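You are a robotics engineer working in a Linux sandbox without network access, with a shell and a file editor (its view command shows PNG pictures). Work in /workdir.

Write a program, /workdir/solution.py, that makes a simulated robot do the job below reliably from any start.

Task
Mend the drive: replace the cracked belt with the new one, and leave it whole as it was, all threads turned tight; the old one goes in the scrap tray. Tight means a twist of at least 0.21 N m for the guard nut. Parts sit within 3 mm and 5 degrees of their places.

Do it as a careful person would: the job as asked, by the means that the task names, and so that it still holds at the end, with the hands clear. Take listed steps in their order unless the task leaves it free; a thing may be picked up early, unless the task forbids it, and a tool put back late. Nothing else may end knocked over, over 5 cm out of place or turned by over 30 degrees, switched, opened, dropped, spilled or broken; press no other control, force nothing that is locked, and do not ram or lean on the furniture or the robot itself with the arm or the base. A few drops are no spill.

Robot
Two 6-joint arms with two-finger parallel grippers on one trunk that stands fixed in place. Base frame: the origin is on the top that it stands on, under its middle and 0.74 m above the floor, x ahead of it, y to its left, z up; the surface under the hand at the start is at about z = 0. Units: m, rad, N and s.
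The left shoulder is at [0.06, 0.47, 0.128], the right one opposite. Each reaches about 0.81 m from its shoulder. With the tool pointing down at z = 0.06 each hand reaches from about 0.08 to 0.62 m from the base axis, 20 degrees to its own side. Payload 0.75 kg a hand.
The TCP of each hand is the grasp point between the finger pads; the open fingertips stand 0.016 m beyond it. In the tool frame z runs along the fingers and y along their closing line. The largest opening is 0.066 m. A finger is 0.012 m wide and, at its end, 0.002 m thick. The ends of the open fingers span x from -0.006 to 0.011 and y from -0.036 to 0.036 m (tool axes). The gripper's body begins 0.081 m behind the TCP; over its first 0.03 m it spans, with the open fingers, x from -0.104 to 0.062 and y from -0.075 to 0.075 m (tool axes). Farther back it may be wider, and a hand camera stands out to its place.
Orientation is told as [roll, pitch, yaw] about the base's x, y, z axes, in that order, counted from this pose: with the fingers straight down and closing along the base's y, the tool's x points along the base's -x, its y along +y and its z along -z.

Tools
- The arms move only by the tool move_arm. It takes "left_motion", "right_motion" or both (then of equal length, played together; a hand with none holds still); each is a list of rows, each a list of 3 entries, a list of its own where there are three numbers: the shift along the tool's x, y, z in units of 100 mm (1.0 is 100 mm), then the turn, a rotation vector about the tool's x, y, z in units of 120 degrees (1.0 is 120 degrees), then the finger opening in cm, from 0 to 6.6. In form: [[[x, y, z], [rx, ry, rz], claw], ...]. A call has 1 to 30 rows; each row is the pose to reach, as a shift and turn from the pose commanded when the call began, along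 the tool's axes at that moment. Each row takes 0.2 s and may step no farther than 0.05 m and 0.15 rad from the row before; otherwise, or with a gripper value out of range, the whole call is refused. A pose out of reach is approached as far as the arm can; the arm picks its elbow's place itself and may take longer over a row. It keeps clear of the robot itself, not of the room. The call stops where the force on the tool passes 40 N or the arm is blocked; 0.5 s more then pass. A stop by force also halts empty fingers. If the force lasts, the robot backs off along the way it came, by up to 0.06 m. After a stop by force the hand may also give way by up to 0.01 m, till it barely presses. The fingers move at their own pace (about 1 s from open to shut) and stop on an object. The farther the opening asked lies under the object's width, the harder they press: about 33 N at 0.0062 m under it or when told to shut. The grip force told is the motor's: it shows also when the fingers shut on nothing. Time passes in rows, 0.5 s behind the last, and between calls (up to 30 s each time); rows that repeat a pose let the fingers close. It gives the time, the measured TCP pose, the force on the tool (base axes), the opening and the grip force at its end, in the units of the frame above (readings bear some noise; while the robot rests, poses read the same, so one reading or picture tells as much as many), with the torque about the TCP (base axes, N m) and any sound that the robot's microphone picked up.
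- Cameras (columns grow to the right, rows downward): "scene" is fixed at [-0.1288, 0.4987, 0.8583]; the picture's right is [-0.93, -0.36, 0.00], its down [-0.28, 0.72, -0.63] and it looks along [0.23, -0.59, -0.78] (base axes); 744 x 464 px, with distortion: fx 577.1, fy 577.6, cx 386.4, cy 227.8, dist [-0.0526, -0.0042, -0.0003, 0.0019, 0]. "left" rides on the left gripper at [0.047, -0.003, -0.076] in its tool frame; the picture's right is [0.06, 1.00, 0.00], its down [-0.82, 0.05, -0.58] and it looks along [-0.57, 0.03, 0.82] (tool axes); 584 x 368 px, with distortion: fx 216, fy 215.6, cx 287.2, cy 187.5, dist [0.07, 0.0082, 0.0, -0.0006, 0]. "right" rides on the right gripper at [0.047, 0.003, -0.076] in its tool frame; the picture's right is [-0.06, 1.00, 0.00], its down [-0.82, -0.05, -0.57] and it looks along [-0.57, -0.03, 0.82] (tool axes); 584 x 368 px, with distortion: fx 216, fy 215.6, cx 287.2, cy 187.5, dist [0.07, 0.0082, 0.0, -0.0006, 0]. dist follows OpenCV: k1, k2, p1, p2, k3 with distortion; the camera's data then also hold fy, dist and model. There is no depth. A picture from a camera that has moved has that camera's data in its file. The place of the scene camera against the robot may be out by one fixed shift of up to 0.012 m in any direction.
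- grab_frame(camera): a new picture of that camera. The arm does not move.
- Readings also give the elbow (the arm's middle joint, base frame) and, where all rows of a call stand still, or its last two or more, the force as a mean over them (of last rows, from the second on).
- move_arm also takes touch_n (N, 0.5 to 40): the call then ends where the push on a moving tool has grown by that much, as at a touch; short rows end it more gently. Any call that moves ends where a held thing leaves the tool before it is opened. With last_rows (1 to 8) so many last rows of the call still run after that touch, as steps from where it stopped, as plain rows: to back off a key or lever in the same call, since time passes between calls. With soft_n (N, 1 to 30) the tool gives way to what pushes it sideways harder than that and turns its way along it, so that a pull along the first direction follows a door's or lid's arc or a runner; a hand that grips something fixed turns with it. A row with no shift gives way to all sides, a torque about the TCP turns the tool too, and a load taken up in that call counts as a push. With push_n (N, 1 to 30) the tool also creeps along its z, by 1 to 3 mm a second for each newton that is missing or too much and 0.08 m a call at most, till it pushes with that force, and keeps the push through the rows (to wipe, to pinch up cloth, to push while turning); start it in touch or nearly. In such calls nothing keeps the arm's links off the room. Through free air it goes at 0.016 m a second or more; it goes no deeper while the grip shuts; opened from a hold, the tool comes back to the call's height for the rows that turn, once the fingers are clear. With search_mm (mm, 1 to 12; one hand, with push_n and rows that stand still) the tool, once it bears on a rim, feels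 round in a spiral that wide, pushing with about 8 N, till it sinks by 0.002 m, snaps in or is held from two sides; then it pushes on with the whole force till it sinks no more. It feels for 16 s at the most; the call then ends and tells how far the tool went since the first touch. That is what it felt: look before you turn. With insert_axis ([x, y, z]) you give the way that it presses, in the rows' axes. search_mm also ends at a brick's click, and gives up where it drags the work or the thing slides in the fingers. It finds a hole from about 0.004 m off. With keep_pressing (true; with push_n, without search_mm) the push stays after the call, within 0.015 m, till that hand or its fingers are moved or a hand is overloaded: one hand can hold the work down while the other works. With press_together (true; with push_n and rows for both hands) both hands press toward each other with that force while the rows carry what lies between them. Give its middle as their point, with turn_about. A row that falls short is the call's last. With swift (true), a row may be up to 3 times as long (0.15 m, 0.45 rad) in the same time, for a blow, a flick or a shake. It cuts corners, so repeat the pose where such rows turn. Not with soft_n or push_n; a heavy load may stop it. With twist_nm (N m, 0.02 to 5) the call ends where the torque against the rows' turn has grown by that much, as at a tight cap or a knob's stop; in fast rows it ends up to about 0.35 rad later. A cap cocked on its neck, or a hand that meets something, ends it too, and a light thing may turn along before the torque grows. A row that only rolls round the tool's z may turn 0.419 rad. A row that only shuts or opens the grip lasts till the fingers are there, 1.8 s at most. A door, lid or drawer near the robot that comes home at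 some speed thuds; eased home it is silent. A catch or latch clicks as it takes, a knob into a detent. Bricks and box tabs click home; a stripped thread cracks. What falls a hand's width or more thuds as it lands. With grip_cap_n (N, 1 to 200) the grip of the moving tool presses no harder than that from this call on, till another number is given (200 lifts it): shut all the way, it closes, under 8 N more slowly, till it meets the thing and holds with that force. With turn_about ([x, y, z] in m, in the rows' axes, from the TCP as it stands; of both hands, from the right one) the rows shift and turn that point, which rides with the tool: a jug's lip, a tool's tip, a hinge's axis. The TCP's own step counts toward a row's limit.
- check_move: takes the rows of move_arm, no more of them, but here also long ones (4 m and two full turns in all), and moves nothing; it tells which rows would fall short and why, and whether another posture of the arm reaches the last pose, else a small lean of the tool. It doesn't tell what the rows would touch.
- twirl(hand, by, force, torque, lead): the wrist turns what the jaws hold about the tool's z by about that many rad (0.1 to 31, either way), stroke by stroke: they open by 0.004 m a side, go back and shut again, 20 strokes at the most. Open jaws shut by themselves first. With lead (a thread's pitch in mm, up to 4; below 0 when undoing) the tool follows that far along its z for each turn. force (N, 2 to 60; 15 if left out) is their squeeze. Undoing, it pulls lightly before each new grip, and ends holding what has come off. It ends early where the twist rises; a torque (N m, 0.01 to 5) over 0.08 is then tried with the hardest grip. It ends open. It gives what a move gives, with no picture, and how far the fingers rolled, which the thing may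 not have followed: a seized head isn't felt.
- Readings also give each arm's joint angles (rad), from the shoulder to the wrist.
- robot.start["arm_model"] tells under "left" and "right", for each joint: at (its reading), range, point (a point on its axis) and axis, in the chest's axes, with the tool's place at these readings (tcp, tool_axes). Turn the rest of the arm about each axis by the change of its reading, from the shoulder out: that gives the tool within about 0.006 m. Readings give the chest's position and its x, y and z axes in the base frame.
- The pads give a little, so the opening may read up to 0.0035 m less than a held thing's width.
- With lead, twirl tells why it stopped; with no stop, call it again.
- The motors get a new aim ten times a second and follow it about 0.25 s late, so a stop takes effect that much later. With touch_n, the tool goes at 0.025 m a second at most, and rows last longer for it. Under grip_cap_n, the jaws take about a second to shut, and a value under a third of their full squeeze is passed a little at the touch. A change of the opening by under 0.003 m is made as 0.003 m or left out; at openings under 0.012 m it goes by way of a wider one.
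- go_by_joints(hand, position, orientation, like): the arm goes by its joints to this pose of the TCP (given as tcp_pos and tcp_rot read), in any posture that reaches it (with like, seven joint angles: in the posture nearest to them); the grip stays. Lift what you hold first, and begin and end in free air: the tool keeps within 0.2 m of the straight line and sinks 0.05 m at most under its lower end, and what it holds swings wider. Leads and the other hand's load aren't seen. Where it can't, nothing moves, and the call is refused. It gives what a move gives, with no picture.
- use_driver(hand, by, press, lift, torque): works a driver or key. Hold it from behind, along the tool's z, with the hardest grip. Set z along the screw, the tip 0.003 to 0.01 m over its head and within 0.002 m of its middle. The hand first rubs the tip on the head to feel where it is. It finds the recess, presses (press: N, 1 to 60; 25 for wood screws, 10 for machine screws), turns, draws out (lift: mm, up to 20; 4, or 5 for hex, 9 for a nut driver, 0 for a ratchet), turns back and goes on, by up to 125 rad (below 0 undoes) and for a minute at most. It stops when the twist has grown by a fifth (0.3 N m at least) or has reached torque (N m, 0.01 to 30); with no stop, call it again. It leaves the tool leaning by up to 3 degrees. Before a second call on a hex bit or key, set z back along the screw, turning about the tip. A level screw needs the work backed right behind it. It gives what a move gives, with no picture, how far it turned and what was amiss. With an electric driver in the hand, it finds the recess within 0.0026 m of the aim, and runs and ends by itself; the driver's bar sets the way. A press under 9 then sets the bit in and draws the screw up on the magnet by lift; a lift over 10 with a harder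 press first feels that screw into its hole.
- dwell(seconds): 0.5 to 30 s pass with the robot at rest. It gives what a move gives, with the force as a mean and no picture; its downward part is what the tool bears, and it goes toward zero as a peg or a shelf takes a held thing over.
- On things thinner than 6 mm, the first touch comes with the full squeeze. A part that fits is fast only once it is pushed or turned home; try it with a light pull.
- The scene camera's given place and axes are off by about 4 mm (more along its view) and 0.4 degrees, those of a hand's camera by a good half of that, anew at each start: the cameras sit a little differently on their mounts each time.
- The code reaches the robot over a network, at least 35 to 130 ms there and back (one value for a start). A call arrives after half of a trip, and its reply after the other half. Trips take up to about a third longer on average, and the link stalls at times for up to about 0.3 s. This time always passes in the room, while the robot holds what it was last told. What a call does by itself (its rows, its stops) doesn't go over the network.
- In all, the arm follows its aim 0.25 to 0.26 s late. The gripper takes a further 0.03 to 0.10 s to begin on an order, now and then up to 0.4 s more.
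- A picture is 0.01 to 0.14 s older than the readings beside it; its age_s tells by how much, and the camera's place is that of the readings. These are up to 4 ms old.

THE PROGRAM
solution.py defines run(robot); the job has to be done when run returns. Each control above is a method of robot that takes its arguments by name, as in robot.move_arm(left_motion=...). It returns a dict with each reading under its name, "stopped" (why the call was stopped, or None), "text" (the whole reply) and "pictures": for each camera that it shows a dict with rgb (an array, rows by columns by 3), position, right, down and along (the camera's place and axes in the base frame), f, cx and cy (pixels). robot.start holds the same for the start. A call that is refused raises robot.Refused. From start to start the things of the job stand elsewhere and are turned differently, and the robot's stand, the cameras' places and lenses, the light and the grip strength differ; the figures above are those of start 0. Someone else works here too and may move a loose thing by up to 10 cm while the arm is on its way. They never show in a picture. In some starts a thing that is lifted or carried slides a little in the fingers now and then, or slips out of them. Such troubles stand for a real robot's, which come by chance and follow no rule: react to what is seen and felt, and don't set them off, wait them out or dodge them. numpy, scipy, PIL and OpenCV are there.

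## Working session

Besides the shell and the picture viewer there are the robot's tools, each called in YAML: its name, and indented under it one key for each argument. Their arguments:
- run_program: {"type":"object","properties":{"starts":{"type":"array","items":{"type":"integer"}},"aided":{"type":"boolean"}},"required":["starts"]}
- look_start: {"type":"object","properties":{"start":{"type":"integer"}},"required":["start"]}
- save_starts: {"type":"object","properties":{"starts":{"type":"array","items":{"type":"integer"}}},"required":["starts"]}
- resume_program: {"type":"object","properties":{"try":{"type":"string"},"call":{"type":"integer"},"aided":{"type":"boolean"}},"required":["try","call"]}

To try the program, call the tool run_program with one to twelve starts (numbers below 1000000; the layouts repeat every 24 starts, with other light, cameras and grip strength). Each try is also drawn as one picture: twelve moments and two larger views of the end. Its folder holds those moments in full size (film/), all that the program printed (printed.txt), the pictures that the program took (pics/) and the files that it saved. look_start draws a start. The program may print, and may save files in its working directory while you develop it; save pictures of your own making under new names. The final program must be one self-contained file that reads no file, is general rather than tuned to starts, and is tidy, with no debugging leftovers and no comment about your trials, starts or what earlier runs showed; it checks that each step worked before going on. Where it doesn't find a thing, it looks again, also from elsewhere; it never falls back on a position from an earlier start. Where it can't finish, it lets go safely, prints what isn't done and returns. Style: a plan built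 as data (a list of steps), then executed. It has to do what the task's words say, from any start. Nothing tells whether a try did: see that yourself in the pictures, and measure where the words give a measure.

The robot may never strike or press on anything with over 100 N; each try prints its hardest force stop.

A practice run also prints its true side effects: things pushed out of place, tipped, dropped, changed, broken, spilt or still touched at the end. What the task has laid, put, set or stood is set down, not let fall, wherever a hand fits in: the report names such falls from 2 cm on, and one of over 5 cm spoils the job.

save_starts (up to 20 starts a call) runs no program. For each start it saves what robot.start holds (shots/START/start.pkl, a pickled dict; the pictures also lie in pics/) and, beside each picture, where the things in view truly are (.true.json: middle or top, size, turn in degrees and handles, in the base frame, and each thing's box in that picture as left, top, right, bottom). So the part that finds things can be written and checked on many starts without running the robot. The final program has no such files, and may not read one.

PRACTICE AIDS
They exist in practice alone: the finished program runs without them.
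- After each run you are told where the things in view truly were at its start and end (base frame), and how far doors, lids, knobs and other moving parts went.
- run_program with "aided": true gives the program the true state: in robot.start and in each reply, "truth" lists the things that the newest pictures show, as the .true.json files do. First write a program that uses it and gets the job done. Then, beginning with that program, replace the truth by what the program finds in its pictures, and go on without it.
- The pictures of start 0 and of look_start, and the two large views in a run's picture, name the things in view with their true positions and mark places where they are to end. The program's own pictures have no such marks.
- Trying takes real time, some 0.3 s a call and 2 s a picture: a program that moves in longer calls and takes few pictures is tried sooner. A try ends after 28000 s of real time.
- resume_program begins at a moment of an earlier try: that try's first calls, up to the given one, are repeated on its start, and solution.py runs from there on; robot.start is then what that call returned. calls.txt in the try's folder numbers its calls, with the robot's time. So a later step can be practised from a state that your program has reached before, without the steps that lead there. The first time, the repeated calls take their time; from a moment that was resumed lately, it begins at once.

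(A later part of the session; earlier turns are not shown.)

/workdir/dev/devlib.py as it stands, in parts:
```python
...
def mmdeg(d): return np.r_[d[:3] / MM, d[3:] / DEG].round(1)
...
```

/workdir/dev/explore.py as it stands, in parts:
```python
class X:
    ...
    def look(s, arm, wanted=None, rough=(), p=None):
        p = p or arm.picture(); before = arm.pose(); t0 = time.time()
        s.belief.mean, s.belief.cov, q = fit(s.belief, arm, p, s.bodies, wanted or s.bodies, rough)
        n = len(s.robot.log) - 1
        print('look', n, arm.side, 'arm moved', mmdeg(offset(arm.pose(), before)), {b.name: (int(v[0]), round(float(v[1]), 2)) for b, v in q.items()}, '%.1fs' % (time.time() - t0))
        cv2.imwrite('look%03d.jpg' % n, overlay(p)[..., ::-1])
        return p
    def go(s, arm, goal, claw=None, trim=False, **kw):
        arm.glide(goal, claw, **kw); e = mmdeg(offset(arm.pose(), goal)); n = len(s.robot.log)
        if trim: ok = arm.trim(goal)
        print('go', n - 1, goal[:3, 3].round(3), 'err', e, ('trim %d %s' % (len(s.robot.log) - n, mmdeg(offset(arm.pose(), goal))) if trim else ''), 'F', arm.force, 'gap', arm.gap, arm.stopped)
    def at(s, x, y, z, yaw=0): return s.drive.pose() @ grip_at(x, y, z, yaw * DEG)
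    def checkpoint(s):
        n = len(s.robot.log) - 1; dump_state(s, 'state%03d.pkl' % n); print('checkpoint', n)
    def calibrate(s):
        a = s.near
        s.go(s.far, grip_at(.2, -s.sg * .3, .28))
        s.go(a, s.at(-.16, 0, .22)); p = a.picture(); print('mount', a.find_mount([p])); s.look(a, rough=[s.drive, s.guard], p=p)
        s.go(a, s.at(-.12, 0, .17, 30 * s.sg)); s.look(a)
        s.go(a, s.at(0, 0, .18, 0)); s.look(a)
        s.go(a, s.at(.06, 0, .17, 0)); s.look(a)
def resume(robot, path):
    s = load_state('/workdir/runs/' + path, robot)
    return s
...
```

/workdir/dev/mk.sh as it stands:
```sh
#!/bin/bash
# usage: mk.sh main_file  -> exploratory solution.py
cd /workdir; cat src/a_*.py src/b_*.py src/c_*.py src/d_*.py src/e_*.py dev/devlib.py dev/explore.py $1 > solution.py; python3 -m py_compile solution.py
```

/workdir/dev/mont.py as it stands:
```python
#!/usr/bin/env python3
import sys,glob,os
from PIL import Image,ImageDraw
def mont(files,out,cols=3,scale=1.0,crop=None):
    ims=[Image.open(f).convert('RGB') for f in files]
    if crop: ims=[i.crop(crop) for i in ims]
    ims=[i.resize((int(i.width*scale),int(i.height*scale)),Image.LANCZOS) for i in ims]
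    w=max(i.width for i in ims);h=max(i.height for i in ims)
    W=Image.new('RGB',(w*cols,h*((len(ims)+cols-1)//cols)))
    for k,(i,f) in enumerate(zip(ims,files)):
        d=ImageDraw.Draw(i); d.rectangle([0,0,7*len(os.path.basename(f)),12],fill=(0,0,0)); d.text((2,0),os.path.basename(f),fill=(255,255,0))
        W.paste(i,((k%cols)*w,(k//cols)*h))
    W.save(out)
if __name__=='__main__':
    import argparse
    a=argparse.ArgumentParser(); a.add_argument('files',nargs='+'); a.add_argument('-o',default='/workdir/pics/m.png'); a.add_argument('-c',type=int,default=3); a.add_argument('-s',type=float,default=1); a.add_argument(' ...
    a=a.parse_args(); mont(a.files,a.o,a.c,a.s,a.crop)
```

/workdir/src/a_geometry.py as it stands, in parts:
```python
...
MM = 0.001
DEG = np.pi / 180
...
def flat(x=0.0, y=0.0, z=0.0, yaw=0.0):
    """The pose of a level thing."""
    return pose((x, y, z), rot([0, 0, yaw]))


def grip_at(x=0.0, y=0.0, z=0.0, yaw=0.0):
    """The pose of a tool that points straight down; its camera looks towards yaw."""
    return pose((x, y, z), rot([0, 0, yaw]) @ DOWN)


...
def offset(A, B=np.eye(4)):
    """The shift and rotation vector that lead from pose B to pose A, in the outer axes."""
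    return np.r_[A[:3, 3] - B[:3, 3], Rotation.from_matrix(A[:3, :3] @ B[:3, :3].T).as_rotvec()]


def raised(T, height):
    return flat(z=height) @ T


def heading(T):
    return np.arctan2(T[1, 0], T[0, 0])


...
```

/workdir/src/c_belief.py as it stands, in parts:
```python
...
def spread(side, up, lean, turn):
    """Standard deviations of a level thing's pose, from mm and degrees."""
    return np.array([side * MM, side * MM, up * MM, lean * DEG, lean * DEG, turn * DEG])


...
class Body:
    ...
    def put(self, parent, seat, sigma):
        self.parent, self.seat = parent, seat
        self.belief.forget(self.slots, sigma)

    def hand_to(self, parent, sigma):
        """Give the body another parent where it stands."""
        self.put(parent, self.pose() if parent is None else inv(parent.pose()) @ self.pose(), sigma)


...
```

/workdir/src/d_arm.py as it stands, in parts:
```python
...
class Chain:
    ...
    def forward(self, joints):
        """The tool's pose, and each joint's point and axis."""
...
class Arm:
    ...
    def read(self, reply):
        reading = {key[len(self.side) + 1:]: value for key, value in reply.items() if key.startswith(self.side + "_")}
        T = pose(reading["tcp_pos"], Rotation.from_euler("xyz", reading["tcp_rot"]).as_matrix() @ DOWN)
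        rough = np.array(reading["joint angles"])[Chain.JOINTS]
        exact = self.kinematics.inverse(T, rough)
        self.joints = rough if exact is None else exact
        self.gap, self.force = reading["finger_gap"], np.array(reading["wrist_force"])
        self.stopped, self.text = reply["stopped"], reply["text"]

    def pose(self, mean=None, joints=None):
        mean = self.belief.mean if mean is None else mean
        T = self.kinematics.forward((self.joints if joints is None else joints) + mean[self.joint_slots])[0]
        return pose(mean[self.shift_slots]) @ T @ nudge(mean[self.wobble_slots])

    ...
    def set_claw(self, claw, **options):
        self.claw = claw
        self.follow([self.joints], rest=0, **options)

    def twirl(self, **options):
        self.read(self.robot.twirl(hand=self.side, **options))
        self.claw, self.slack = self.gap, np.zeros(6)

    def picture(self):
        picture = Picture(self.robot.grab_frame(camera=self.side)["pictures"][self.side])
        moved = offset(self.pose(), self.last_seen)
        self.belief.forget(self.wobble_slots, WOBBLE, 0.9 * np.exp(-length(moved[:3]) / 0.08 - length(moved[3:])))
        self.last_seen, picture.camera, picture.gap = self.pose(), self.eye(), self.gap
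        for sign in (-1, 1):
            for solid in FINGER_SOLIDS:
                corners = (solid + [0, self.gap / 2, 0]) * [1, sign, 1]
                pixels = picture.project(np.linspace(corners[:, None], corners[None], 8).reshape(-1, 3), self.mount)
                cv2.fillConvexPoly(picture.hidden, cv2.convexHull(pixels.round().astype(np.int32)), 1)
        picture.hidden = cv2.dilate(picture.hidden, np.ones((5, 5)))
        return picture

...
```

```bash
cd /workdir; python3 - <<'E'
p='src/d_arm.py'; s=open(p).read()
a=s.index('    def twirl('); b=s.index('    def picture(')
s=s[:a]+'''    def roll_room(self):
        """How far the wrist can roll about the tool's z, backward (below 0) and forward."""
        return np.sort((np.array([-2.9, 2.9]) - self.joints[5]) * -np.sign(self.kinematics.axes[5, 2]))

    def roll(self, stages, rate=0.415, **options):
        """Pass through stages of (angle about the tool's z, shift along it, claw), all counted from the start."""
        rows, before = [], np.zeros(2)
        for *stage, self.claw in stages:
            count = max(1, int(np.ceil(abs(stage[0] - before[0]) / rate)))
            rows += [[[0, 0, shift * 10], [0, 0, angle / (120 * DEG)], self.claw * 100]
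                     for angle, shift in np.linspace(before, stage, count + 1)[1:].tolist()]
            before = stage
        self.read(self.robot.move_arm(**{self.side + "_motion": rows}, **options))

'''+s[b:]
s=s.replace('''self.gap, self.force = reading["finger_gap"], np.array(reading["wrist_force"])''','''self.gap, self.force = reading["finger_gap"], np.array(reading["wrist_force"])
        self.torque = np.array(reading["torque"])''')
open(p,'w').write(s)
E
cat >> dev/explore.py <<'E'
def unscrew(s, nut, turns=6.3):
    a = s.near; robot = s.robot
    P = nut.pose(); goal = a.pose(); yaw = heading(s.drive.pose())
    s.go(a, grip_at(*P[:2, 3], .16, yaw), claw=.042, trim=True); s.look(a)
    P = nut.pose(); s.go(a, grip_at(*P[:2, 3], .129, yaw), trim=True, pace=.01)
    lo, hi = a.roll_room()
    for ang in (lo, hi):
        print(robot.check_move(**{a.side + '_motion': [[[0, 0, 0], [0, 0, float(x) / (120 * DEG)], 4.2] for x in np.linspace(0, ang, 9)[1:]]})['text'])
    return lo, hi
def strokes(s, nut, lo, hi, turns=6.3):
    a = s.near; robot = s.robot
    a.roll([(hi, 0, .04)]); span = hi - lo; n = int(np.ceil(turns * 2 * np.pi / span))
    for k in range(n):
        before = a.pose(); up = -span / 2 / np.pi * 1.25 * MM
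        a.roll([(0, 0, .022), (-span, up, .022)] + ([(-span, up, .038), (0, up, .038)] if k < n - 1 else [(-span / 2, up, .022)][:0]))
        print('stroke', mmdeg(offset(a.pose(), before)), a.gap, a.force, a.torque, a.joints.round(2), robot.log[-1][2]['clock'], a.stopped)
E
cat > dev/m4.py <<'E'
def main(robot):
    s = X(robot); a = s.near; t0=time.time()
    s.calibrate(); nut = s.nuts[0]
    lo, hi = unscrew(s, nut); strokes(s, nut, lo, hi); a.picture(); print([t for t in robot.truth if 'nut' in t['name']])
    nut.put(s.drive, flat(-.112, 0, .115), spread(.5, 1, 1, 0)); s.look(a); nut.hand_to(a, spread(.5, 1, 1, 0))
    s.go(a, raised(a.pose(), .02), pace=.005, touch_n=10); s.look(a); print([t for t in robot.truth if 'nut' in t['name']], nut.pose()[:3, 3])
    s.go(a, raised(a.pose(), .03))
    s.go(a, s.at(-.22, -.03, .18)); s.look(a)
    s.go(a, s.at(-.22, -.03, .04)); s.look(a); print('nut at', nut.pose()[:3, 3])
    s.go(a, s.at(-.22, -.03, .005), pace=.005, touch_n=4); print('nut at', nut.pose()[:3, 3])
    s.go(a, a.pose()); print('nut at', nut.pose()[:3, 3])
    a.set_claw(.045); nut.hand_to(None, spread(1, 1, 1, 0)); s.look(a)
    s.go(a, raised(a.pose(), .05)); s.look(a); s.go(a, raised(a.pose(), .12))
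    s.checkpoint(); print('real', time.time()-t0)
    print(unscrew(s, s.nuts[1]))
    s.checkpoint()
E
dev/mk.sh dev/m4.py
```

```text
(no output)
```

run_program:
  starts: [0]
  aided: true

```text
start 0: the program ran to its end; ended at 117 s after 68 calls; force stops 0; side effects: none; picture: runs/010_start0/film.png
truly, at the start (base frame, m): new belt middle [0.023, -0.132, 0.008], turned 31.0 degrees; belt guard middle [0.12, 0.1, 0.11], turned -90.0 degrees; guard nut middle [0.12, 0.212, 0.117], turned -90.0 degrees; guard nut middle [0.12, -0.012, 0.117], turned -90.0 degrees; scrap tray top [0.195, -0.22, 0.008], turned 90.0 degrees; leaflet middle [0.397, 0.025, 0.133], turned -89.0 degrees; scrap tray middle [0.195, -0.22, 0.023], turned -90.0 degrees
truly, at the end (base frame, m): new belt middle [0.023, -0.132, 0.008], turned 31.0 degrees; belt guard middle [0.12, 0.1, 0.11], turned -90.0 degrees; guard nut middle [0.09, 0.317, 0.009], turned 161.0 degrees; guard nut middle [0.12, -0.012, 0.117], turned -90.0 degrees; scrap tray top [0.195, -0.22, 0.008], turned 90.0 degrees; scrap tray middle [0.195, -0.22, 0.023], turned -90.0 degrees; leaflet middle [0.397, 0.025, 0.133], turned -89.0 degrees
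  0.212 0.186] err [-2.1 -1.   2.7  0.  -0.  -0. ]  F [ 1.4 -0.7 -3.7] gap 0.0287 None
go 33 [0.09 0.32 0.18] err [-0.9  0.9 -0.4  0.  -0.   0.1]  F [-0.2 -3.6  1.2] gap 0.0287 None
look 34 left arm moved [-0.  -0.1  0.2  0.   0.1  0. ] {'drive': (9, 1.0), 'guard': (391, 0.97), 'nut0': (105, 0.81), 'nut1': (71, 1.0)} 0.3s
go 35 [0.09 0.32 0.04] err [ 0.1 -2.8  2.8 -0.4 -0.   0.1]  F [-0.5 -0.2  3.6] gap 0.0287 None
look 36 left arm moved [-0.4  4.7  3.1 -0.  -0.2  0.4] {'drive': (238, 0.85), 'guard': (0, 0.0), 'nut0': (105, 1.0), 'nut1': (0, 0.0)} 0.3s
nut at [0.08919432 0.32305266 0.02844442]
   [37 move_arm] left hand out of reach, approached as far as the arm can: row 7 (row 7: the arm would meet the robot's body; short by 0.003 m and 0.0 rad) | stopped in row 8 (left hand): the force on the tool changed by as much as was asked; the commanded pose now lies on the row's line, as far along as the tool got
go 37 [0.089 0.32  0.005] err [ 0.3  0.9 15.7 -0.4 -0.3  0.3]  F [-0.5  2.7 10.8] gap 0.0287 stopped in row 8 (left hand): the force on the tool changed by as much as was asked; the commanded pose now lies on the row's line, as far along as the tool got
nut at [0.0896669  0.32189016 0.00328156]
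go 38 [0.09  0.321 0.021] err [ 0.1 -0.1  0.   0.  -0.   0.1]  F [-0.9  0.6  6.1] gap 0.0287 None
nut at [0.08976193 0.32179027 0.00328166]
look 40 left arm moved [-0.1 -0.  -0.2  0.1  0.   0.1] {'drive': (338, 0.81), 'guard': (0, 0.0), 'nut0': (188, 0.54), 'nut1': (0, 0.0)} 0.1s
go 41 [0.09  0.321 0.07 ] err [ 0.4 -2.6  2.2 -0.2  0.  -0.1]  F [ 1.  -2.1 -3.7] gap 0.0446 None
look 42 left arm moved [-0.3  0.4  0.8  0.3 -0.3 -0.1] {'drive': (239, 0.89), 'guard': (202, 0.9), 'nut0': (158, 0.97), 'nut1': (0, 0.0)} 0.2s
go 43 [0.09  0.318 0.193] err [-1.6 -0.8  1.1 -0.1 -0.  -0. ]  F [ 0.2 -1.2 -3.6] gap 0.0446 None
checkpoint 43
real 108.96580910682678
go 44 [ 0.12  -0.011  0.16 ] err [ 0.2  1.7 -5.7  0.6 -0.   0.1] trim 10 [ 0.3  0.3 -0.7  0.3  0.1  0.1] F [ 0.3 -2.4 -1.2] gap 0.0416 None
look 55 left arm moved [ 0.1 -0.1  0.9 -0.1 -0.   0. ] {'drive': (0, 0.0), 'guard': (314, 1.0), 'nut0': (0, 0.0), 'nut1': (173, 0.94)} 0.2s
go 56 [ 0.12  -0.011  0.129] err [-1.3 -0.2  2.2 -0.3  0.1 -0. ] trim 10 [ 0.8 -0.9 -1.3  0.2 -0.  -0. ] F [ 0.8 -5.5  0.8] gap 0.0416 None
   [67 check_move] every row is in reach
every row is in reach
   [68 check_move] every row is in reach
every row is in reach
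(np.float64(-3.0508461382491663), np.float64(2.7491538617508335))
checkpoint 68
```

```bash
cd /workdir; cat $(ls -d runs/* | tail -1)/printed.txt | cut -c1-260 | tail -n +10
```

```text
look 9 left arm moved [ 0.4 -0.4  0.3 -0.  -0.   0.1] {'drive': (0, 0.0), 'guard': (633, 0.99), 'nut0': (0, 0.0), 'nut1': (130, 1.0)} 0.1s
go 10 [0.12  0.212 0.16 ] err [-1.2 -0.9  0.9 -0.1 -0.2 -0.1] trim 4 [-0.1  0.4 -0.8 -0.2 -0.  -0.1] F [ 1.1 -3.   1.1] gap 0.042 None
look 15 left arm moved [ 0.  -0.  -0.5  0.1  0.1 -0.1] {'drive': (304, 0.97), 'guard': (618, 1.0), 'nut0': (174, 0.97), 'nut1': (90, 1.0)} 0.3s
go 16 [0.12  0.212 0.129] err [-0.4  0.1  0.5 -0.4 -0.   0.3] trim 0 [-0.4  0.1  0.5 -0.4 -0.   0.3] F [-0.2 -0.2  2.1] gap 0.042 None
   [17 check_move] every row is in reach
every row is in reach
   [18 check_move] every row is in reach
every row is in reach
stroke [-1.  -0.2  0.6  0.  -0.1  0.4] 0.0384 [ 0.1 -0.4  0.5] [0.02 0.02 0.01] [ 1.36 -0.25  2.18 -0.    1.2  -2.88] 30.7 None
stroke [ 0.7  0.3  0.7  0.1  0.1 -0.5] 0.0386 [-0.1 -0.1  0.7] [-0.13 -0.04 -0.04] [ 1.36 -0.25  2.18 -0.    1.2  -2.89] 37.6 None
stroke [-0.3 -0.6  0.8 -0.1 -0.   0.2] 0.0386 [-0.2  0.6 -0.5] [-0.11 -0.04 -0.03] [ 1.36 -0.25  2.18 -0.    1.2  -2.89] 44.6 None
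stroke [-0.4  0.3  0.7  0.1  0.   0.1] 0.0386 [ 0.  -0.3 -1.1] [-0.09 -0.04 -0.01] [ 1.36 -0.25  2.18 -0.    1.21 -2.88] 51.6 None
stroke [ 0.5  0.7  0.8  0.2  0.2 -0.3] 0.0386 [ 0.7 -2.3  1.1] [0.04 0.02 0.01] [ 1.35 -0.25  2.17  0.    1.21 -2.89] 58.6 None
stroke [-0.8  0.   0.7  0.1 -0.1  0.3] 0.0386 [ 0.  -0.3 -0.4] [ 0.09  0.   -0.01] [ 1.36 -0.25  2.17  0.    1.22 -2.88] 65.6 None
stroke [  1.2   0.5   1.1   0.1   0.2 -29.1] 0.0287 [-0.5 -0.9 -0.8] [ 0.03 -0.05 -0.01] [ 1.35 -0.25  2.17  0.    1.22  2.89] 69.4 None
[{'name': 'guard nut', 'centre': [0.12, 0.212, 0.125], 'size': [0.03, 0.03, 0.018], 'yaw': -19.0, 'tilt': 0, 'foot_top_z': [0.115, 0.134]}, {'name': 'guard nut', 'centre': [0.12, -0.012, 0.117], 'size': [0.03, 0.03, 0.018], 'yaw': -90.0, 'tilt': 0, 'foot_top_z
look 28 left arm moved [ 0.1 -0.1 -0.7  0.2 -0.   0.3] {'drive': (0, 0.0), 'guard': (274, 1.0), 'nut0': (105, 0.95), 'nut1': (0, 0.0)} 0.1s
go 29 [0.12  0.213 0.152] err [ 0.1 -1.6  3.3 -0.5 -0.1  0.5]  F [ 0.8 -0.4 -3. ] gap 0.0287 None
look 30 left arm moved [ 0.1 -0.   0.1  0.1 -0.  -0.1] {'drive': (0, 0.0), 'guard': (288, 1.0), 'nut0': (105, 0.9), 'nut1': (0, 0.0)} 0.3s
[{'name': 'guard nut', 'centre': [0.12, 0.21, 0.148], 'size': [0.03, 0.03, 0.018], 'yaw': -19.0, 'tilt': 0, 'foot_top_z': [0.139, 0.157]}, {'name': 'guard nut', 'centre': [0.12, -0.012, 0.117], 'size': [0.03, 0.03, 0.018], 'yaw': -90.0, 'tilt': 0, 'foot_top_z'
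go 31 [0.12  0.212 0.186] err [-2.1 -1.   2.7  0.  -0.  -0. ]  F [ 1.4 -0.7 -3.7] gap 0.0287 None
go 33 [0.09 0.32 0.18] err [-0.9  0.9 -0.4  0.  -0.   0.1]  F [-0.2 -3.6  1.2] gap 0.0287 None
look 34 left arm moved [-0.  -0.1  0.2  0.   0.1  0. ] {'drive': (9, 1.0), 'guard': (391, 0.97), 'nut0': (105, 0.81), 'nut1': (71, 1.0)} 0.3s
go 35 [0.09 0.32 0.04] err [ 0.1 -2.8  2.8 -0.4 -0.   0.1]  F [-0.5 -0.2  3.6] gap 0.0287 None
look 36 left arm moved [-0.4  4.7  3.1 -0.  -0.2  0.4] {'drive': (238, 0.85), 'guard': (0, 0.0), 'nut0': (105, 1.0), 'nut1': (0, 0.0)} 0.3s
nut at [0.08919432 0.32305266 0.02844442]
   [37 move_arm] left hand out of reach, approached as far as the arm can: row 7 (row 7: the arm would meet the robot's body; short by 0.003 m and 0.0 rad) | stopped in row 8 (left hand): the force on the tool changed by as much as was asked; the commanded pos
go 37 [0.089 0.32  0.005] err [ 0.3  0.9 15.7 -0.4 -0.3  0.3]  F [-0.5  2.7 10.8] gap 0.0287 stopped in row 8 (left hand): the force on the tool changed by as much as was asked; the commanded pose now lies on the row's line, as far along as the tool got
nut at [0.0896669  0.32189016 0.00328156]
go 38 [0.09  0.321 0.021] err [ 0.1 -0.1  0.   0.  -0.   0.1]  F [-0.9  0.6  6.1] gap 0.0287 None
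nut at [0.08976193 0.32179027 0.00328166]
look 40 left arm moved [-0.1 -0.  -0.2  0.1  0.   0.1] {'drive': (338, 0.81), 'guard': (0, 0.0), 'nut0': (188, 0.54), 'nut1': (0, 0.0)} 0.1s
go 41 [0.09  0.321 0.07 ] err [ 0.4 -2.6  2.2 -0.2  0.  -0.1]  F [ 1.  -2.1 -3.7] gap 0.0446 None
look 42 left arm moved [-0.3  0.4  0.8  0.3 -0.3 -0.1] {'drive': (239, 0.89), 'guard': (202, 0.9), 'nut0': (158, 0.97), 'nut1': (0, 0.0)} 0.2s
go 43 [0.09  0.318 0.193] err [-1.6 -0.8  1.1 -0.1 -0.  -0. ]  F [ 0.2 -1.2 -3.6] gap 0.0446 None
checkpoint 43
real 108.96580910682678
go 44 [ 0.12  -0.011  0.16 ] err [ 0.2  1.7 -5.7  0.6 -0.   0.1] trim 10 [ 0.3  0.3 -0.7  0.3  0.1  0.1] F [ 0.3 -2.4 -1.2] gap 0.0416 None
look 55 left arm moved [ 0.1 -0.1  0.9 -0.1 -0.   0. ] {'drive': (0, 0.0), 'guard': (314, 1.0), 'nut0': (0, 0.0), 'nut1': (173, 0.94)} 0.2s
go 56 [ 0.12  -0.011  0.129] err [-1.3 -0.2  2.2 -0.3  0.1 -0. ] trim 10 [ 0.8 -0.9 -1.3  0.2 -0.  -0. ] F [ 0.8 -5.5  0.8] gap 0.0416 None
   [67 check_move] every row is in reach
every row is in reach
   [68 check_move] every row is in reach
every row is in reach
(np.float64(-3.0508461382491663), np.float64(2.7491538617508335))
checkpoint 68
```

```bash
cd /workdir; r=runs/010_start0; python3 dev/mont.py $r/look028.jpg $r/look030.jpg $r/look034.jpg $r/look036.jpg $r/look040.jpg $r/look042.jpg -c 3 -s 0.9 --crop 234 0 934 560
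```

```text
(no output)
```

View /workdir/pics/m.png

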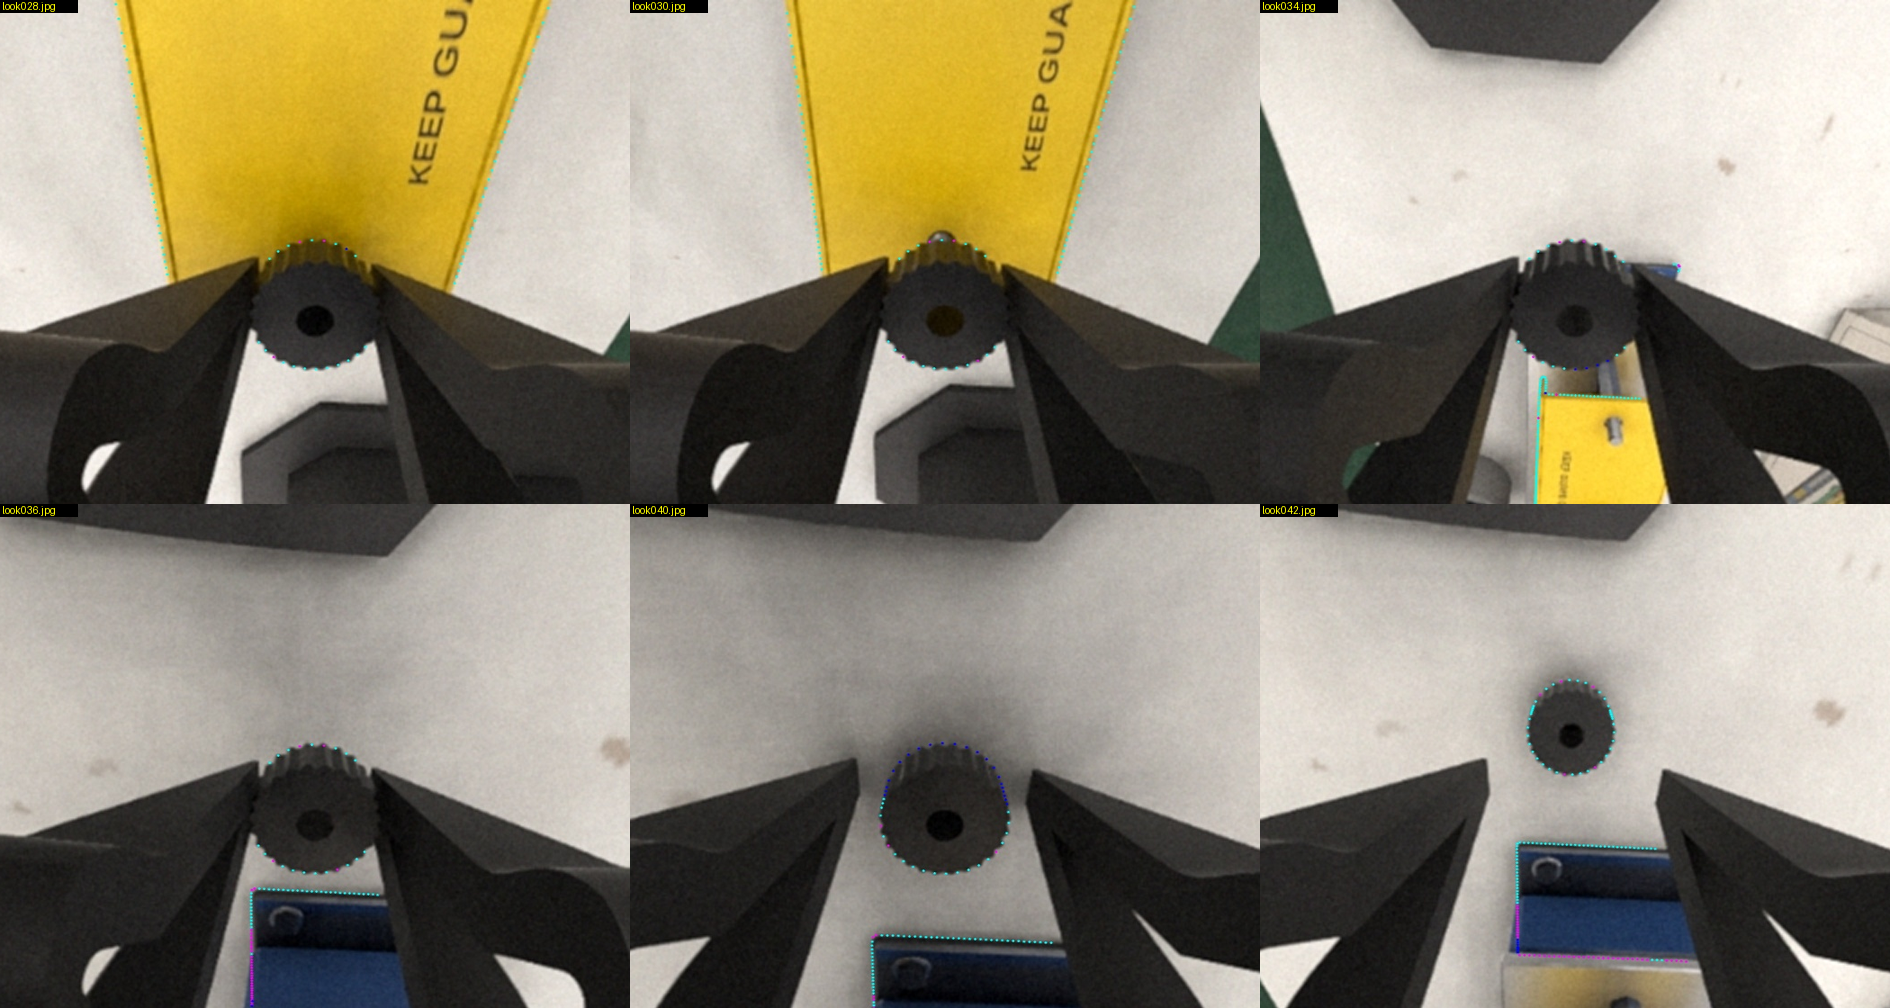

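```bash
cd /workdir; cat > dev/m5.py <<'E'
def tr(robot, name): print('   TRUTH', [(t['name'], t['centre'], t['yaw'], t['tilt']) for t in robot.truth if name in t['name'] and 'centre' in t])
def main(robot):
    s = resume(robot, '010_start0/state068.pkl'); a = s.near; t0=time.time(); nut = s.nuts[1]
    strokes(s, nut, *a.roll_room())
    nut.put(s.drive, flat(.112, 0, .115), spread(.5, 1, 1, 0)); s.look(a); nut.hand_to(a, spread(.5, 1, 1, 0))
    s.go(a, raised(a.pose(), .02), pace=.005, touch_n=10); s.look(a); tr(robot, 'nut'); print(nut.pose()[:3, 3])
    s.go(a, raised(a.pose(), .03))
    s.go(a, grip_at(.22, .24, .18, -1.57))
    s.go(a, grip_at(.22, .24, .03, -1.57))
    s.go(a, grip_at(.22, .24, .005, -1.57), pace=.005, touch_n=4); print('nut at', nut.pose()[:3, 3])
    a.set_claw(.045); nut.hand_to(None, spread(1, 1, 1, 0))
    s.go(a, raised(a.pose(), .05)); s.look(a, [nut]); tr(robot, 'nut'); print(nut.pose()[:3, 3]); s.go(a, raised(a.pose(), .12))
    s.go(a, s.at(-.16, 0, .2), claw=.066); s.look(a, [s.drive, s.guard])
    s.go(a, s.at(0, 0, .17), claw=.04); s.look(a, [s.guard])
    s.go(a, s.at(-.003, 0, .128), trim=True, pace=.01); s.look(a, [s.guard])
    a.set_claw(0); print('gap', a.gap); s.look(a, [s.guard]); s.guard.hand_to(a, spread(1, 1, 1, 1))
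    s.checkpoint()
    s.go(a, raised(a.pose(), .01), pace=.003, touch_n=15); s.look(a, [s.guard]); tr(robot, 'guard')
    s.go(a, raised(a.pose(), .02), pace=.003, touch_n=15); s.look(a, [s.guard]); tr(robot, 'guard')
    s.go(a, raised(a.pose(), .04)); s.look(a, [s.guard]); tr(robot, 'guard'); print(mmdeg(offset(s.guard.pose())))
    s.go(a, grip_at(.30, .2, .2, -1.57))
    s.go(a, grip_at(.33, .36, .2, 0))
    s.go(a, grip_at(.33, .36, .06, 0)); s.look(a, [s.guard])
    s.go(a, grip_at(.33, .36, .03, 0), pace=.005, touch_n=4); print(mmdeg(offset(s.guard.pose())))
    a.set_claw(.04); s.guard.hand_to(None, spread(1, 1, 1, 1))
    s.go(a, raised(a.pose(), .05), claw=.066); s.look(a, [s.guard]); tr(robot, 'guard'); print(mmdeg(offset(s.guard.pose())))
    s.go(a, raised(a.pose(), .1))
    s.checkpoint()
    for v in ((-.16, 0, .2, 0), (-.1, 0, .16, 0), (-.06, 0, .13, 0), (0, 0, .14, 0), (.05, 0, .13, 0), (0, -.04, .14, 90), (.03, 0, .16, 180)):
        s.go(a, s.at(*v)); a.picture()
    tr(robot, '')
    s.checkpoint()
E
dev/mk.sh dev/m5.py
```

```text
(no output)
```

resume_program:
  try: "010_start0"
  call: 68
  aided: true

```text
start 0: the program ran to its end; ended at 236 s after 60 calls; force stops 0; side effects: none; picture: runs/011_start0/film.png
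truly, at the start (base frame, m): new belt middle [0.023, -0.132, 0.008], turned 31.0 degrees; belt guard middle [0.12, 0.1, 0.11], turned -90.0 degrees; guard nut middle [0.12, 0.212, 0.117], turned -90.0 degrees; guard nut middle [0.12, -0.012, 0.117], turned -90.0 degrees; scrap tray top [0.195, -0.22, 0.008], turned 90.0 degrees; leaflet middle [0.397, 0.025, 0.133], turned -89.0 degrees; scrap tray middle [0.195, -0.22, 0.023], turned -90.0 degrees
truly, at the end (base frame, m): large toothed pulley middle [0.12, 0.152, 0.063], turned -90.0 degrees; small toothed pulley middle [0.12, 0.04, 0.063], turned -90.0 degrees; new belt middle [0.023, -0.132, 0.008], turned 31.0 degrees; belt guard middle [0.339, 0.359, 0.02], turned 0.0 degrees; large pulley flange middle [0.12, 0.152, 0.082], turned -90.0 degrees; guard nut middle [0.09, 0.317, 0.009], turned 161.0 degrees; small pulley flange middle [0.12, 0.04, 0.082], turned -90.0 degrees; guard nut middle [0.224, 0.234, 0.009], turned 170.0 degrees; cracked belt middle [0.12, 0.101, 0.064], turned -90.0 degrees; scrap tray top [0.195, -0.22, 0.008], turned 90.0 degrees; scrap tray middle [0.195, -0.22, 0.023], turned -90.0 degrees; leaflet middle [0.429, 0.033, 0.133], turned -96.0 degrees
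 0.2 0.2] err [ 1.   3.3 -0.3 -0.7  0.8  0.3]  F [-2.7  4.5 -5.7] gap 0.0137 None
go 39 [0.33 0.36 0.2 ] err [-1.2 -1.1 -2.5 -0.5  1.  -0.2]  F [ 4.9 -3.1 -1.5] gap 0.0137 None
go 40 [0.33 0.36 0.06] err [-0.2 -1.7  2.7 -0.4 -0.3 -0. ]  F [-0.2 -0.7  0.3] gap 0.0137 None
look 41 left arm moved [0. 0. 0. 0. 0. 0.] {'guard': (497, 0.98)} 0.1s
   [42 move_arm] stopped in row 8 (left hand): the force on the tool changed by as much as was asked; the commanded pose now lies on the row's line, as far along as the tool got
go 42 [0.33 0.36 0.03] err [ 2.1  1.4  9.2 -0.2 -0.8  0.1]  F [-0.5 -1.5  3.4] gap 0.0137 stopped in row 8 (left hand): the force on the tool changed by as much as was asked; the commanded pose now lies on the row's line, as far along as the tool got
[334.8 361.3   2.2   0.1  -0.8   0.1]
go 44 [0.332 0.361 0.089] err [-0.1 -1.5  1.3  0.4  0.6  0. ]  F [ 1.2  0.6 -4.3] gap 0.0655 None
look 45 left arm moved [-0.1  0.3  0.2  0.  -0.1  0. ] {'guard': (775, 0.98)} 0.2s
   TRUTH [('belt guard', [0.339, 0.359, 0.02], 0.0, 0), ('guard nut', [0.09, 0.317, 0.009], 161.0, 0), ('guard nut', [0.224, 0.234, 0.009], 170.0, 0)]
[334.9 361.2   1.4  -0.1   0.5   0.1]
go 46 [0.332 0.36  0.191] err [ 1.1  1.1  0.8 -0.2 -0.6  0.1]  F [-0.3 -0.5 -3.4] gap 0.0655 None
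checkpoint 46
go 47 [0.118 0.261 0.2  ] err [-0.2 -0.6  1.6  0.1 -0.6 -0. ]  F [-0.2  3.5 -3.7] gap 0.0655 None
go 49 [0.119 0.201 0.16 ] err [ 0.1 -2.4 -0.4  0.4 -0.  -0.2]  F [ 0.2  4.2 -0.7] gap 0.0655 None
go 51 [0.119 0.161 0.13 ] err [-1.9 -1.2 -1.  -0.1 -0.  -0.2]  F [-0.4  5.1 -1. ] gap 0.0655 None
go 53 [0.119 0.101 0.14 ] err [-0.4  0.6 -0.6  0.3 -0.   0.3]  F [-0.2  6.2 -1.9] gap 0.0655 None
go 55 [0.119 0.051 0.13 ] err [0.9 1.  1.1 0.4 0.2 0.1]  F [-1.2  6.3 -1.3] gap 0.0655 None
go 57 [0.079 0.101 0.14 ] err [ 2.4  2.7 -3.7 -0.1 -0.5 -0.6]  F [ 1.  -5.8  0. ] gap 0.0655 None
go 59 [0.119 0.071 0.16 ] err [-1.8  0.2  0.5 -0.1  0.4  0.4]  F [-1.3  6.5 -2.8] gap 0.0655 None
   TRUTH [('large toothed pulley', [0.12, 0.152, 0.063], -90.0, 0), ('new belt', [0.023, -0.132, 0.008], 31.0, 0), ('belt guard', [0.339, 0.359, 0.02], 0.0, 0), ('large pulley flange', [0.12, 0.152, 0.082], -90.0, 0), ('guard nut', [0.09, 0.317, 0.009], 161.0, 0), ('small pulley flange', [0.12, 0.04, 0.082], -90.0, 0), ('guard nut', [0.224, 0.234, 0.009], 170.0, 0), ('cracked belt', [0.12, 0.101, 0.064], -90.0, 0), ('scrap tray', [0.195, -0.22, 0.023], -90.0, 0), ('leaflet', [0.429, 0.033, 0.133], -96.0, 0)]
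checkpoint 60
```

```bash
cd /workdir; ls -d runs/* | tail -1; cat $(ls -d runs/* | tail -1)/printed.txt | cut -c1-260 | head -40
```

```text
runs/011_start0
stroke [-0.5  1.3  0.2 -0.   0.  -0.2] 0.0386 [-0.1 -1.3 -1. ] [-0.02 -0.03 -0.01] [ 1.45  0.47  1.25  0.    1.42 -2.89] 126.2 None
stroke [ 0.6 -0.5  1.8 -0.2 -0.1  0.2] 0.0386 [-0.3 -0.1 -0.1] [-0.01  0.03 -0.01] [ 1.45  0.47  1.25 -0.    1.42 -2.88] 133.1 None
stroke [-0.5 -0.1  1.5 -0.   0.  -0.4] 0.0386 [ 0.1 -1.9 -0.9] [0.05 0.04 0.01] [ 1.45  0.47  1.24 -0.    1.42 -2.89] 140.2 None
stroke [ 0.3  0.2  1.6  0.  -0.   0.3] 0.0386 [-0.6 -0.1 -0.8] [0.02 0.04 0.  ] [ 1.45  0.46  1.24 -0.    1.43 -2.89] 147.2 None
stroke [ 0.  -0.1  1.2  0.  -0.   0.1] 0.0386 [ 0.1 -4.   0.9] [ 0.12  0.   -0.02] [ 1.45  0.46  1.24 -0.    1.43 -2.88] 154.1 None
stroke [ 0.1 -0.   1.5 -0.1  0.1  0. ] 0.0386 [-0.4 -0.5  0.4] [0.11 0.05 0.03] [ 1.45  0.46  1.23  0.    1.43 -2.88] 161.3 None
stroke [  0.1   0.3   1.1  -0.1   0.1 -29.2] 0.0287 [-1.8  3.  -2.4] [-0.15 -0.04 -0.02] [1.45 0.46 1.23 0.   1.44 2.89] 165.1 None
look 9 left arm moved [-0.1 -0.3  0.3 -0.1 -0.4  0.1] {'drive': (343, 0.98), 'guard': (622, 0.98), 'nut0': (0, 0.0), 'nut1': (100, 1.0)} 0.3s
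go 10 [ 0.12  -0.01   0.154] err [ 0.2 -2.9  2.3 -0.1 -0.1  0.5]  F [-0.2  0.9 -2.2] gap 0.0287 None
look 11 left arm moved [ 0.   0.4  0.3 -0.  -0.1 -0.2] {'drive': (308, 0.97), 'guard': (582, 0.99), 'nut0': (0, 0.0), 'nut1': (100, 0.95)} 0.4s
   TRUTH [('guard nut', [0.09, 0.317, 0.009], 161.0, 0), ('guard nut', [0.12, -0.014, 0.147], -16.0, 0)]
[ 0.12034052 -0.01311874  0.13794568]
go 12 [ 0.12  -0.012  0.187] err [ 0.1  0.4 -3.9  0.3  0.   0. ]  F [ 0.1  2.5 -3.5] gap 0.0287 None
go 14 [0.22 0.24 0.18] err [-0.3  2.2  1.2 -0.7  0.4 -0.3]  F [ 1.9 -2.4 -0.8] gap 0.0287 None
go 15 [0.22 0.24 0.03] err [-0.3 -3.2  2.8 -0.7 -0.3 -0.5]  F [-1.   0.1 10.2] gap 0.0287 None
   [16 move_arm] stopped in row 3 (left hand): the force on the tool changed by as much as was asked; the commanded pose now lies on the row's line, as far along as the tool got
go 16 [0.22  0.24  0.005] err [-0.7 -3.5 26.8 -0.7 -0.1 -0.5]  F [-0.1 -1.2  0.5] gap 0.0287 stopped in row 3 (left hand): the force on the tool changed by as much as was asked; the commanded pose now lies on the row's line, as far along as the tool got
nut at [0.21941583 0.23702666 0.01308034]
go 18 [0.219 0.237 0.082] err [ 0.4 -3.3  3.2 -0.2 -0.1 -0. ]  F [ 0.6 -0.5 -2.7] gap 0.0446 None
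look 19 left arm moved [-1.4 -0.   1.5  0.1  0.1  0. ] {'nut1': (150, 1.0)} 0.1s
   TRUTH [('guard nut', [0.09, 0.317, 0.009], 161.0, 0), ('guard nut', [0.224, 0.234, 0.009], 170.0, 0)]
[0.22139158 0.2375303  0.00519422]
go 20 [0.219 0.234 0.206] err [ 0.3  1.1  0.1 -0.  -0.1 -0.1]  F [-0.1 -0.8 -2.5] gap 0.0446 None
go 21 [0.119 0.261 0.2  ] err [ 1.7  1.3 -0.9 -0.3 -0.1 -0.2]  F [ 1.6 -5.1  1. ] gap 0.0657 None
look 22 left arm moved [ 0.9  0.6 -0.3 -0.1  0.2 -0.1] {'drive': (239, 0.97), 'guard': (581, 0.99)} 0.3s
go 23 [0.119 0.101 0.17 ] err [ 0.2  0.2  2.3  0.4 -0.4 -0.1]  F [-1.6  4.7 -2. ] gap 0.0397 None
look 24 left arm moved [ 0.2 -0.2 -0.3 -0.2 -0.1 -0.1] {'guard': (652, 0.93)} 0.1s
go 25 [0.119 0.104 0.128] err [-0.9  0.6 -2.2  0.1 -0.   0.1] trim 3 [ 0.3 -0.1 -0.8  0.1  0.2  0.1] F [-0.8  5.3 -1.8] gap 0.0397 None
look 29 left arm moved [ 0.5 -0.9 -0.5 -0.1  0.2 -0.2] {'guard': (719, 0.94)} 0.2s
gap 0.0137
look 31 left arm moved [-0.5 -0.2  0.1  0.   0.1  0.1] {'guard': (494, 0.93)} 0.1s
checkpoint 31
go 32 [0.119 0.103 0.137] err [ 0.  -1.1 -3.2  0.3  0.1  0. ]  F [-0.1  0.3 -5.6] gap 0.0137 None
look 33 left arm moved [0. 0. 0. 0. 0. 0.] {'guard': (497, 0.95)} 0.1s
   TRUTH [('belt guard', [0.12, 0.099, 0.117], -90.0, 0), ('guard nut', [0.09, 0.317, 0.009], 161.0, 0), ('guard nut', [0.224, 0.234, 0.009], 170.0, 0)]
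go 34 [0.119 0.102 0.154] err [ 0.2 -0.2 -3.1  0.3 -0.   0. ]  F [-0.9 -0.6 -6.5] gap 0.0137 None
look 35 left arm moved [0. 0. 0. 0. 0. 0.] {'guard': (497, 0.94)} 0.1s
   TRUTH [('belt guard', [0.12, 0.099, 0.134], -90.0, 1), ('guard nut', [0.09, 0.317, 0.009], 161.0, 0), ('guard nut', [0.224, 0.234, 0.009], 170.0, 0)]
go 36 [0.119 0.102 0.191] err [-0.1 -0.1  1.5  0.   0.1  0. ]  F [ 0.  -0.8 -7.1] gap 0.0137 None
look 37 left arm moved [0. 0. 0. 0. 0. 0.] {'guard': (497, 0.94)} 0.1s
```

View /workdir/runs/011_start0/film.png

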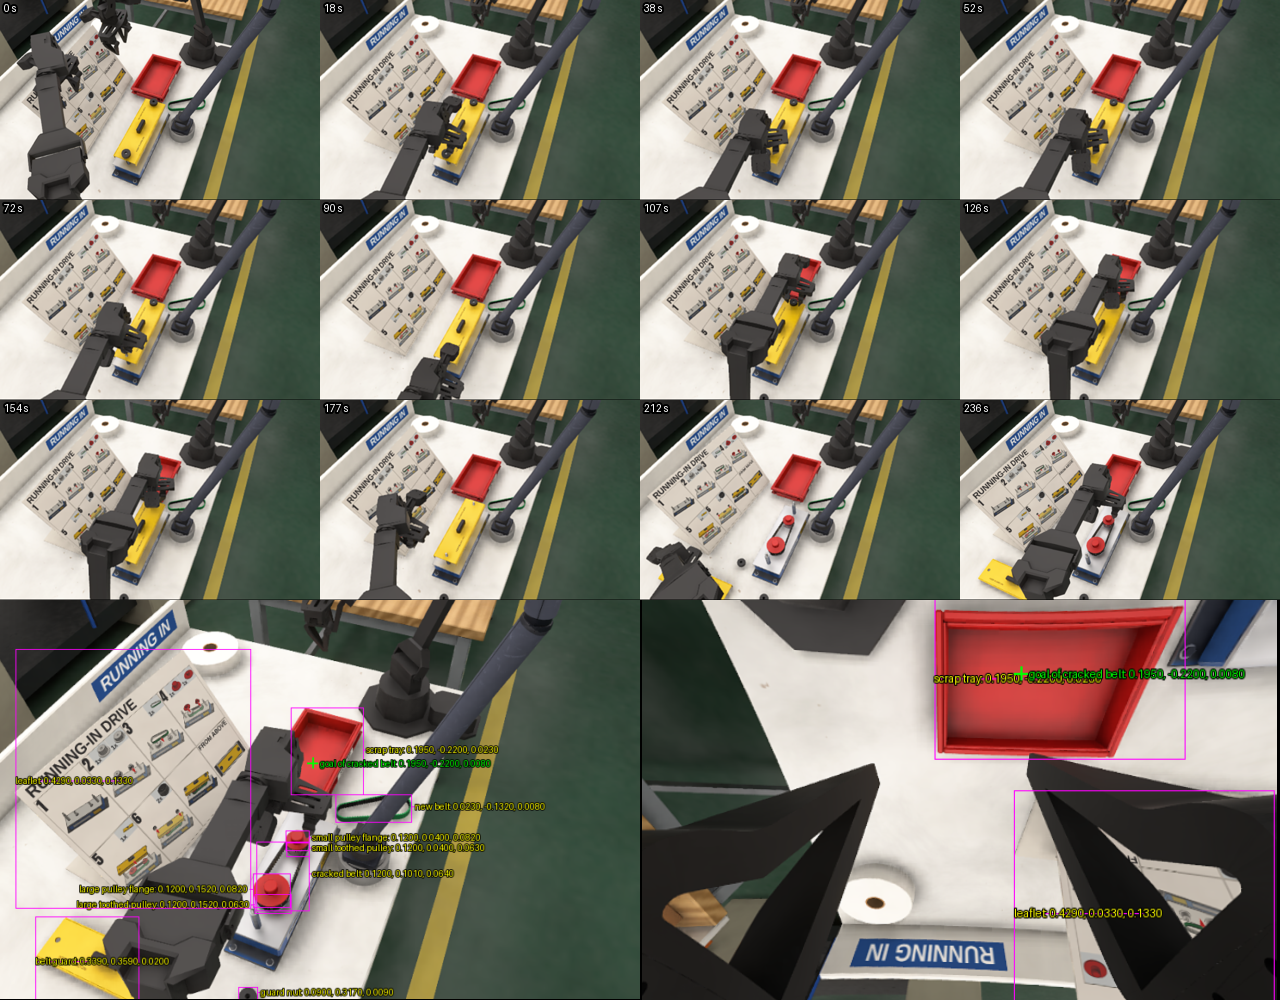

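```bash
cd /workdir; r=runs/011_start0; python3 dev/mont.py $(ls $r/pics/*left.png | tail -7 | head -6) -c 3 -s 1.6 --crop 100 0 484 368
```

```text
(no output)
```

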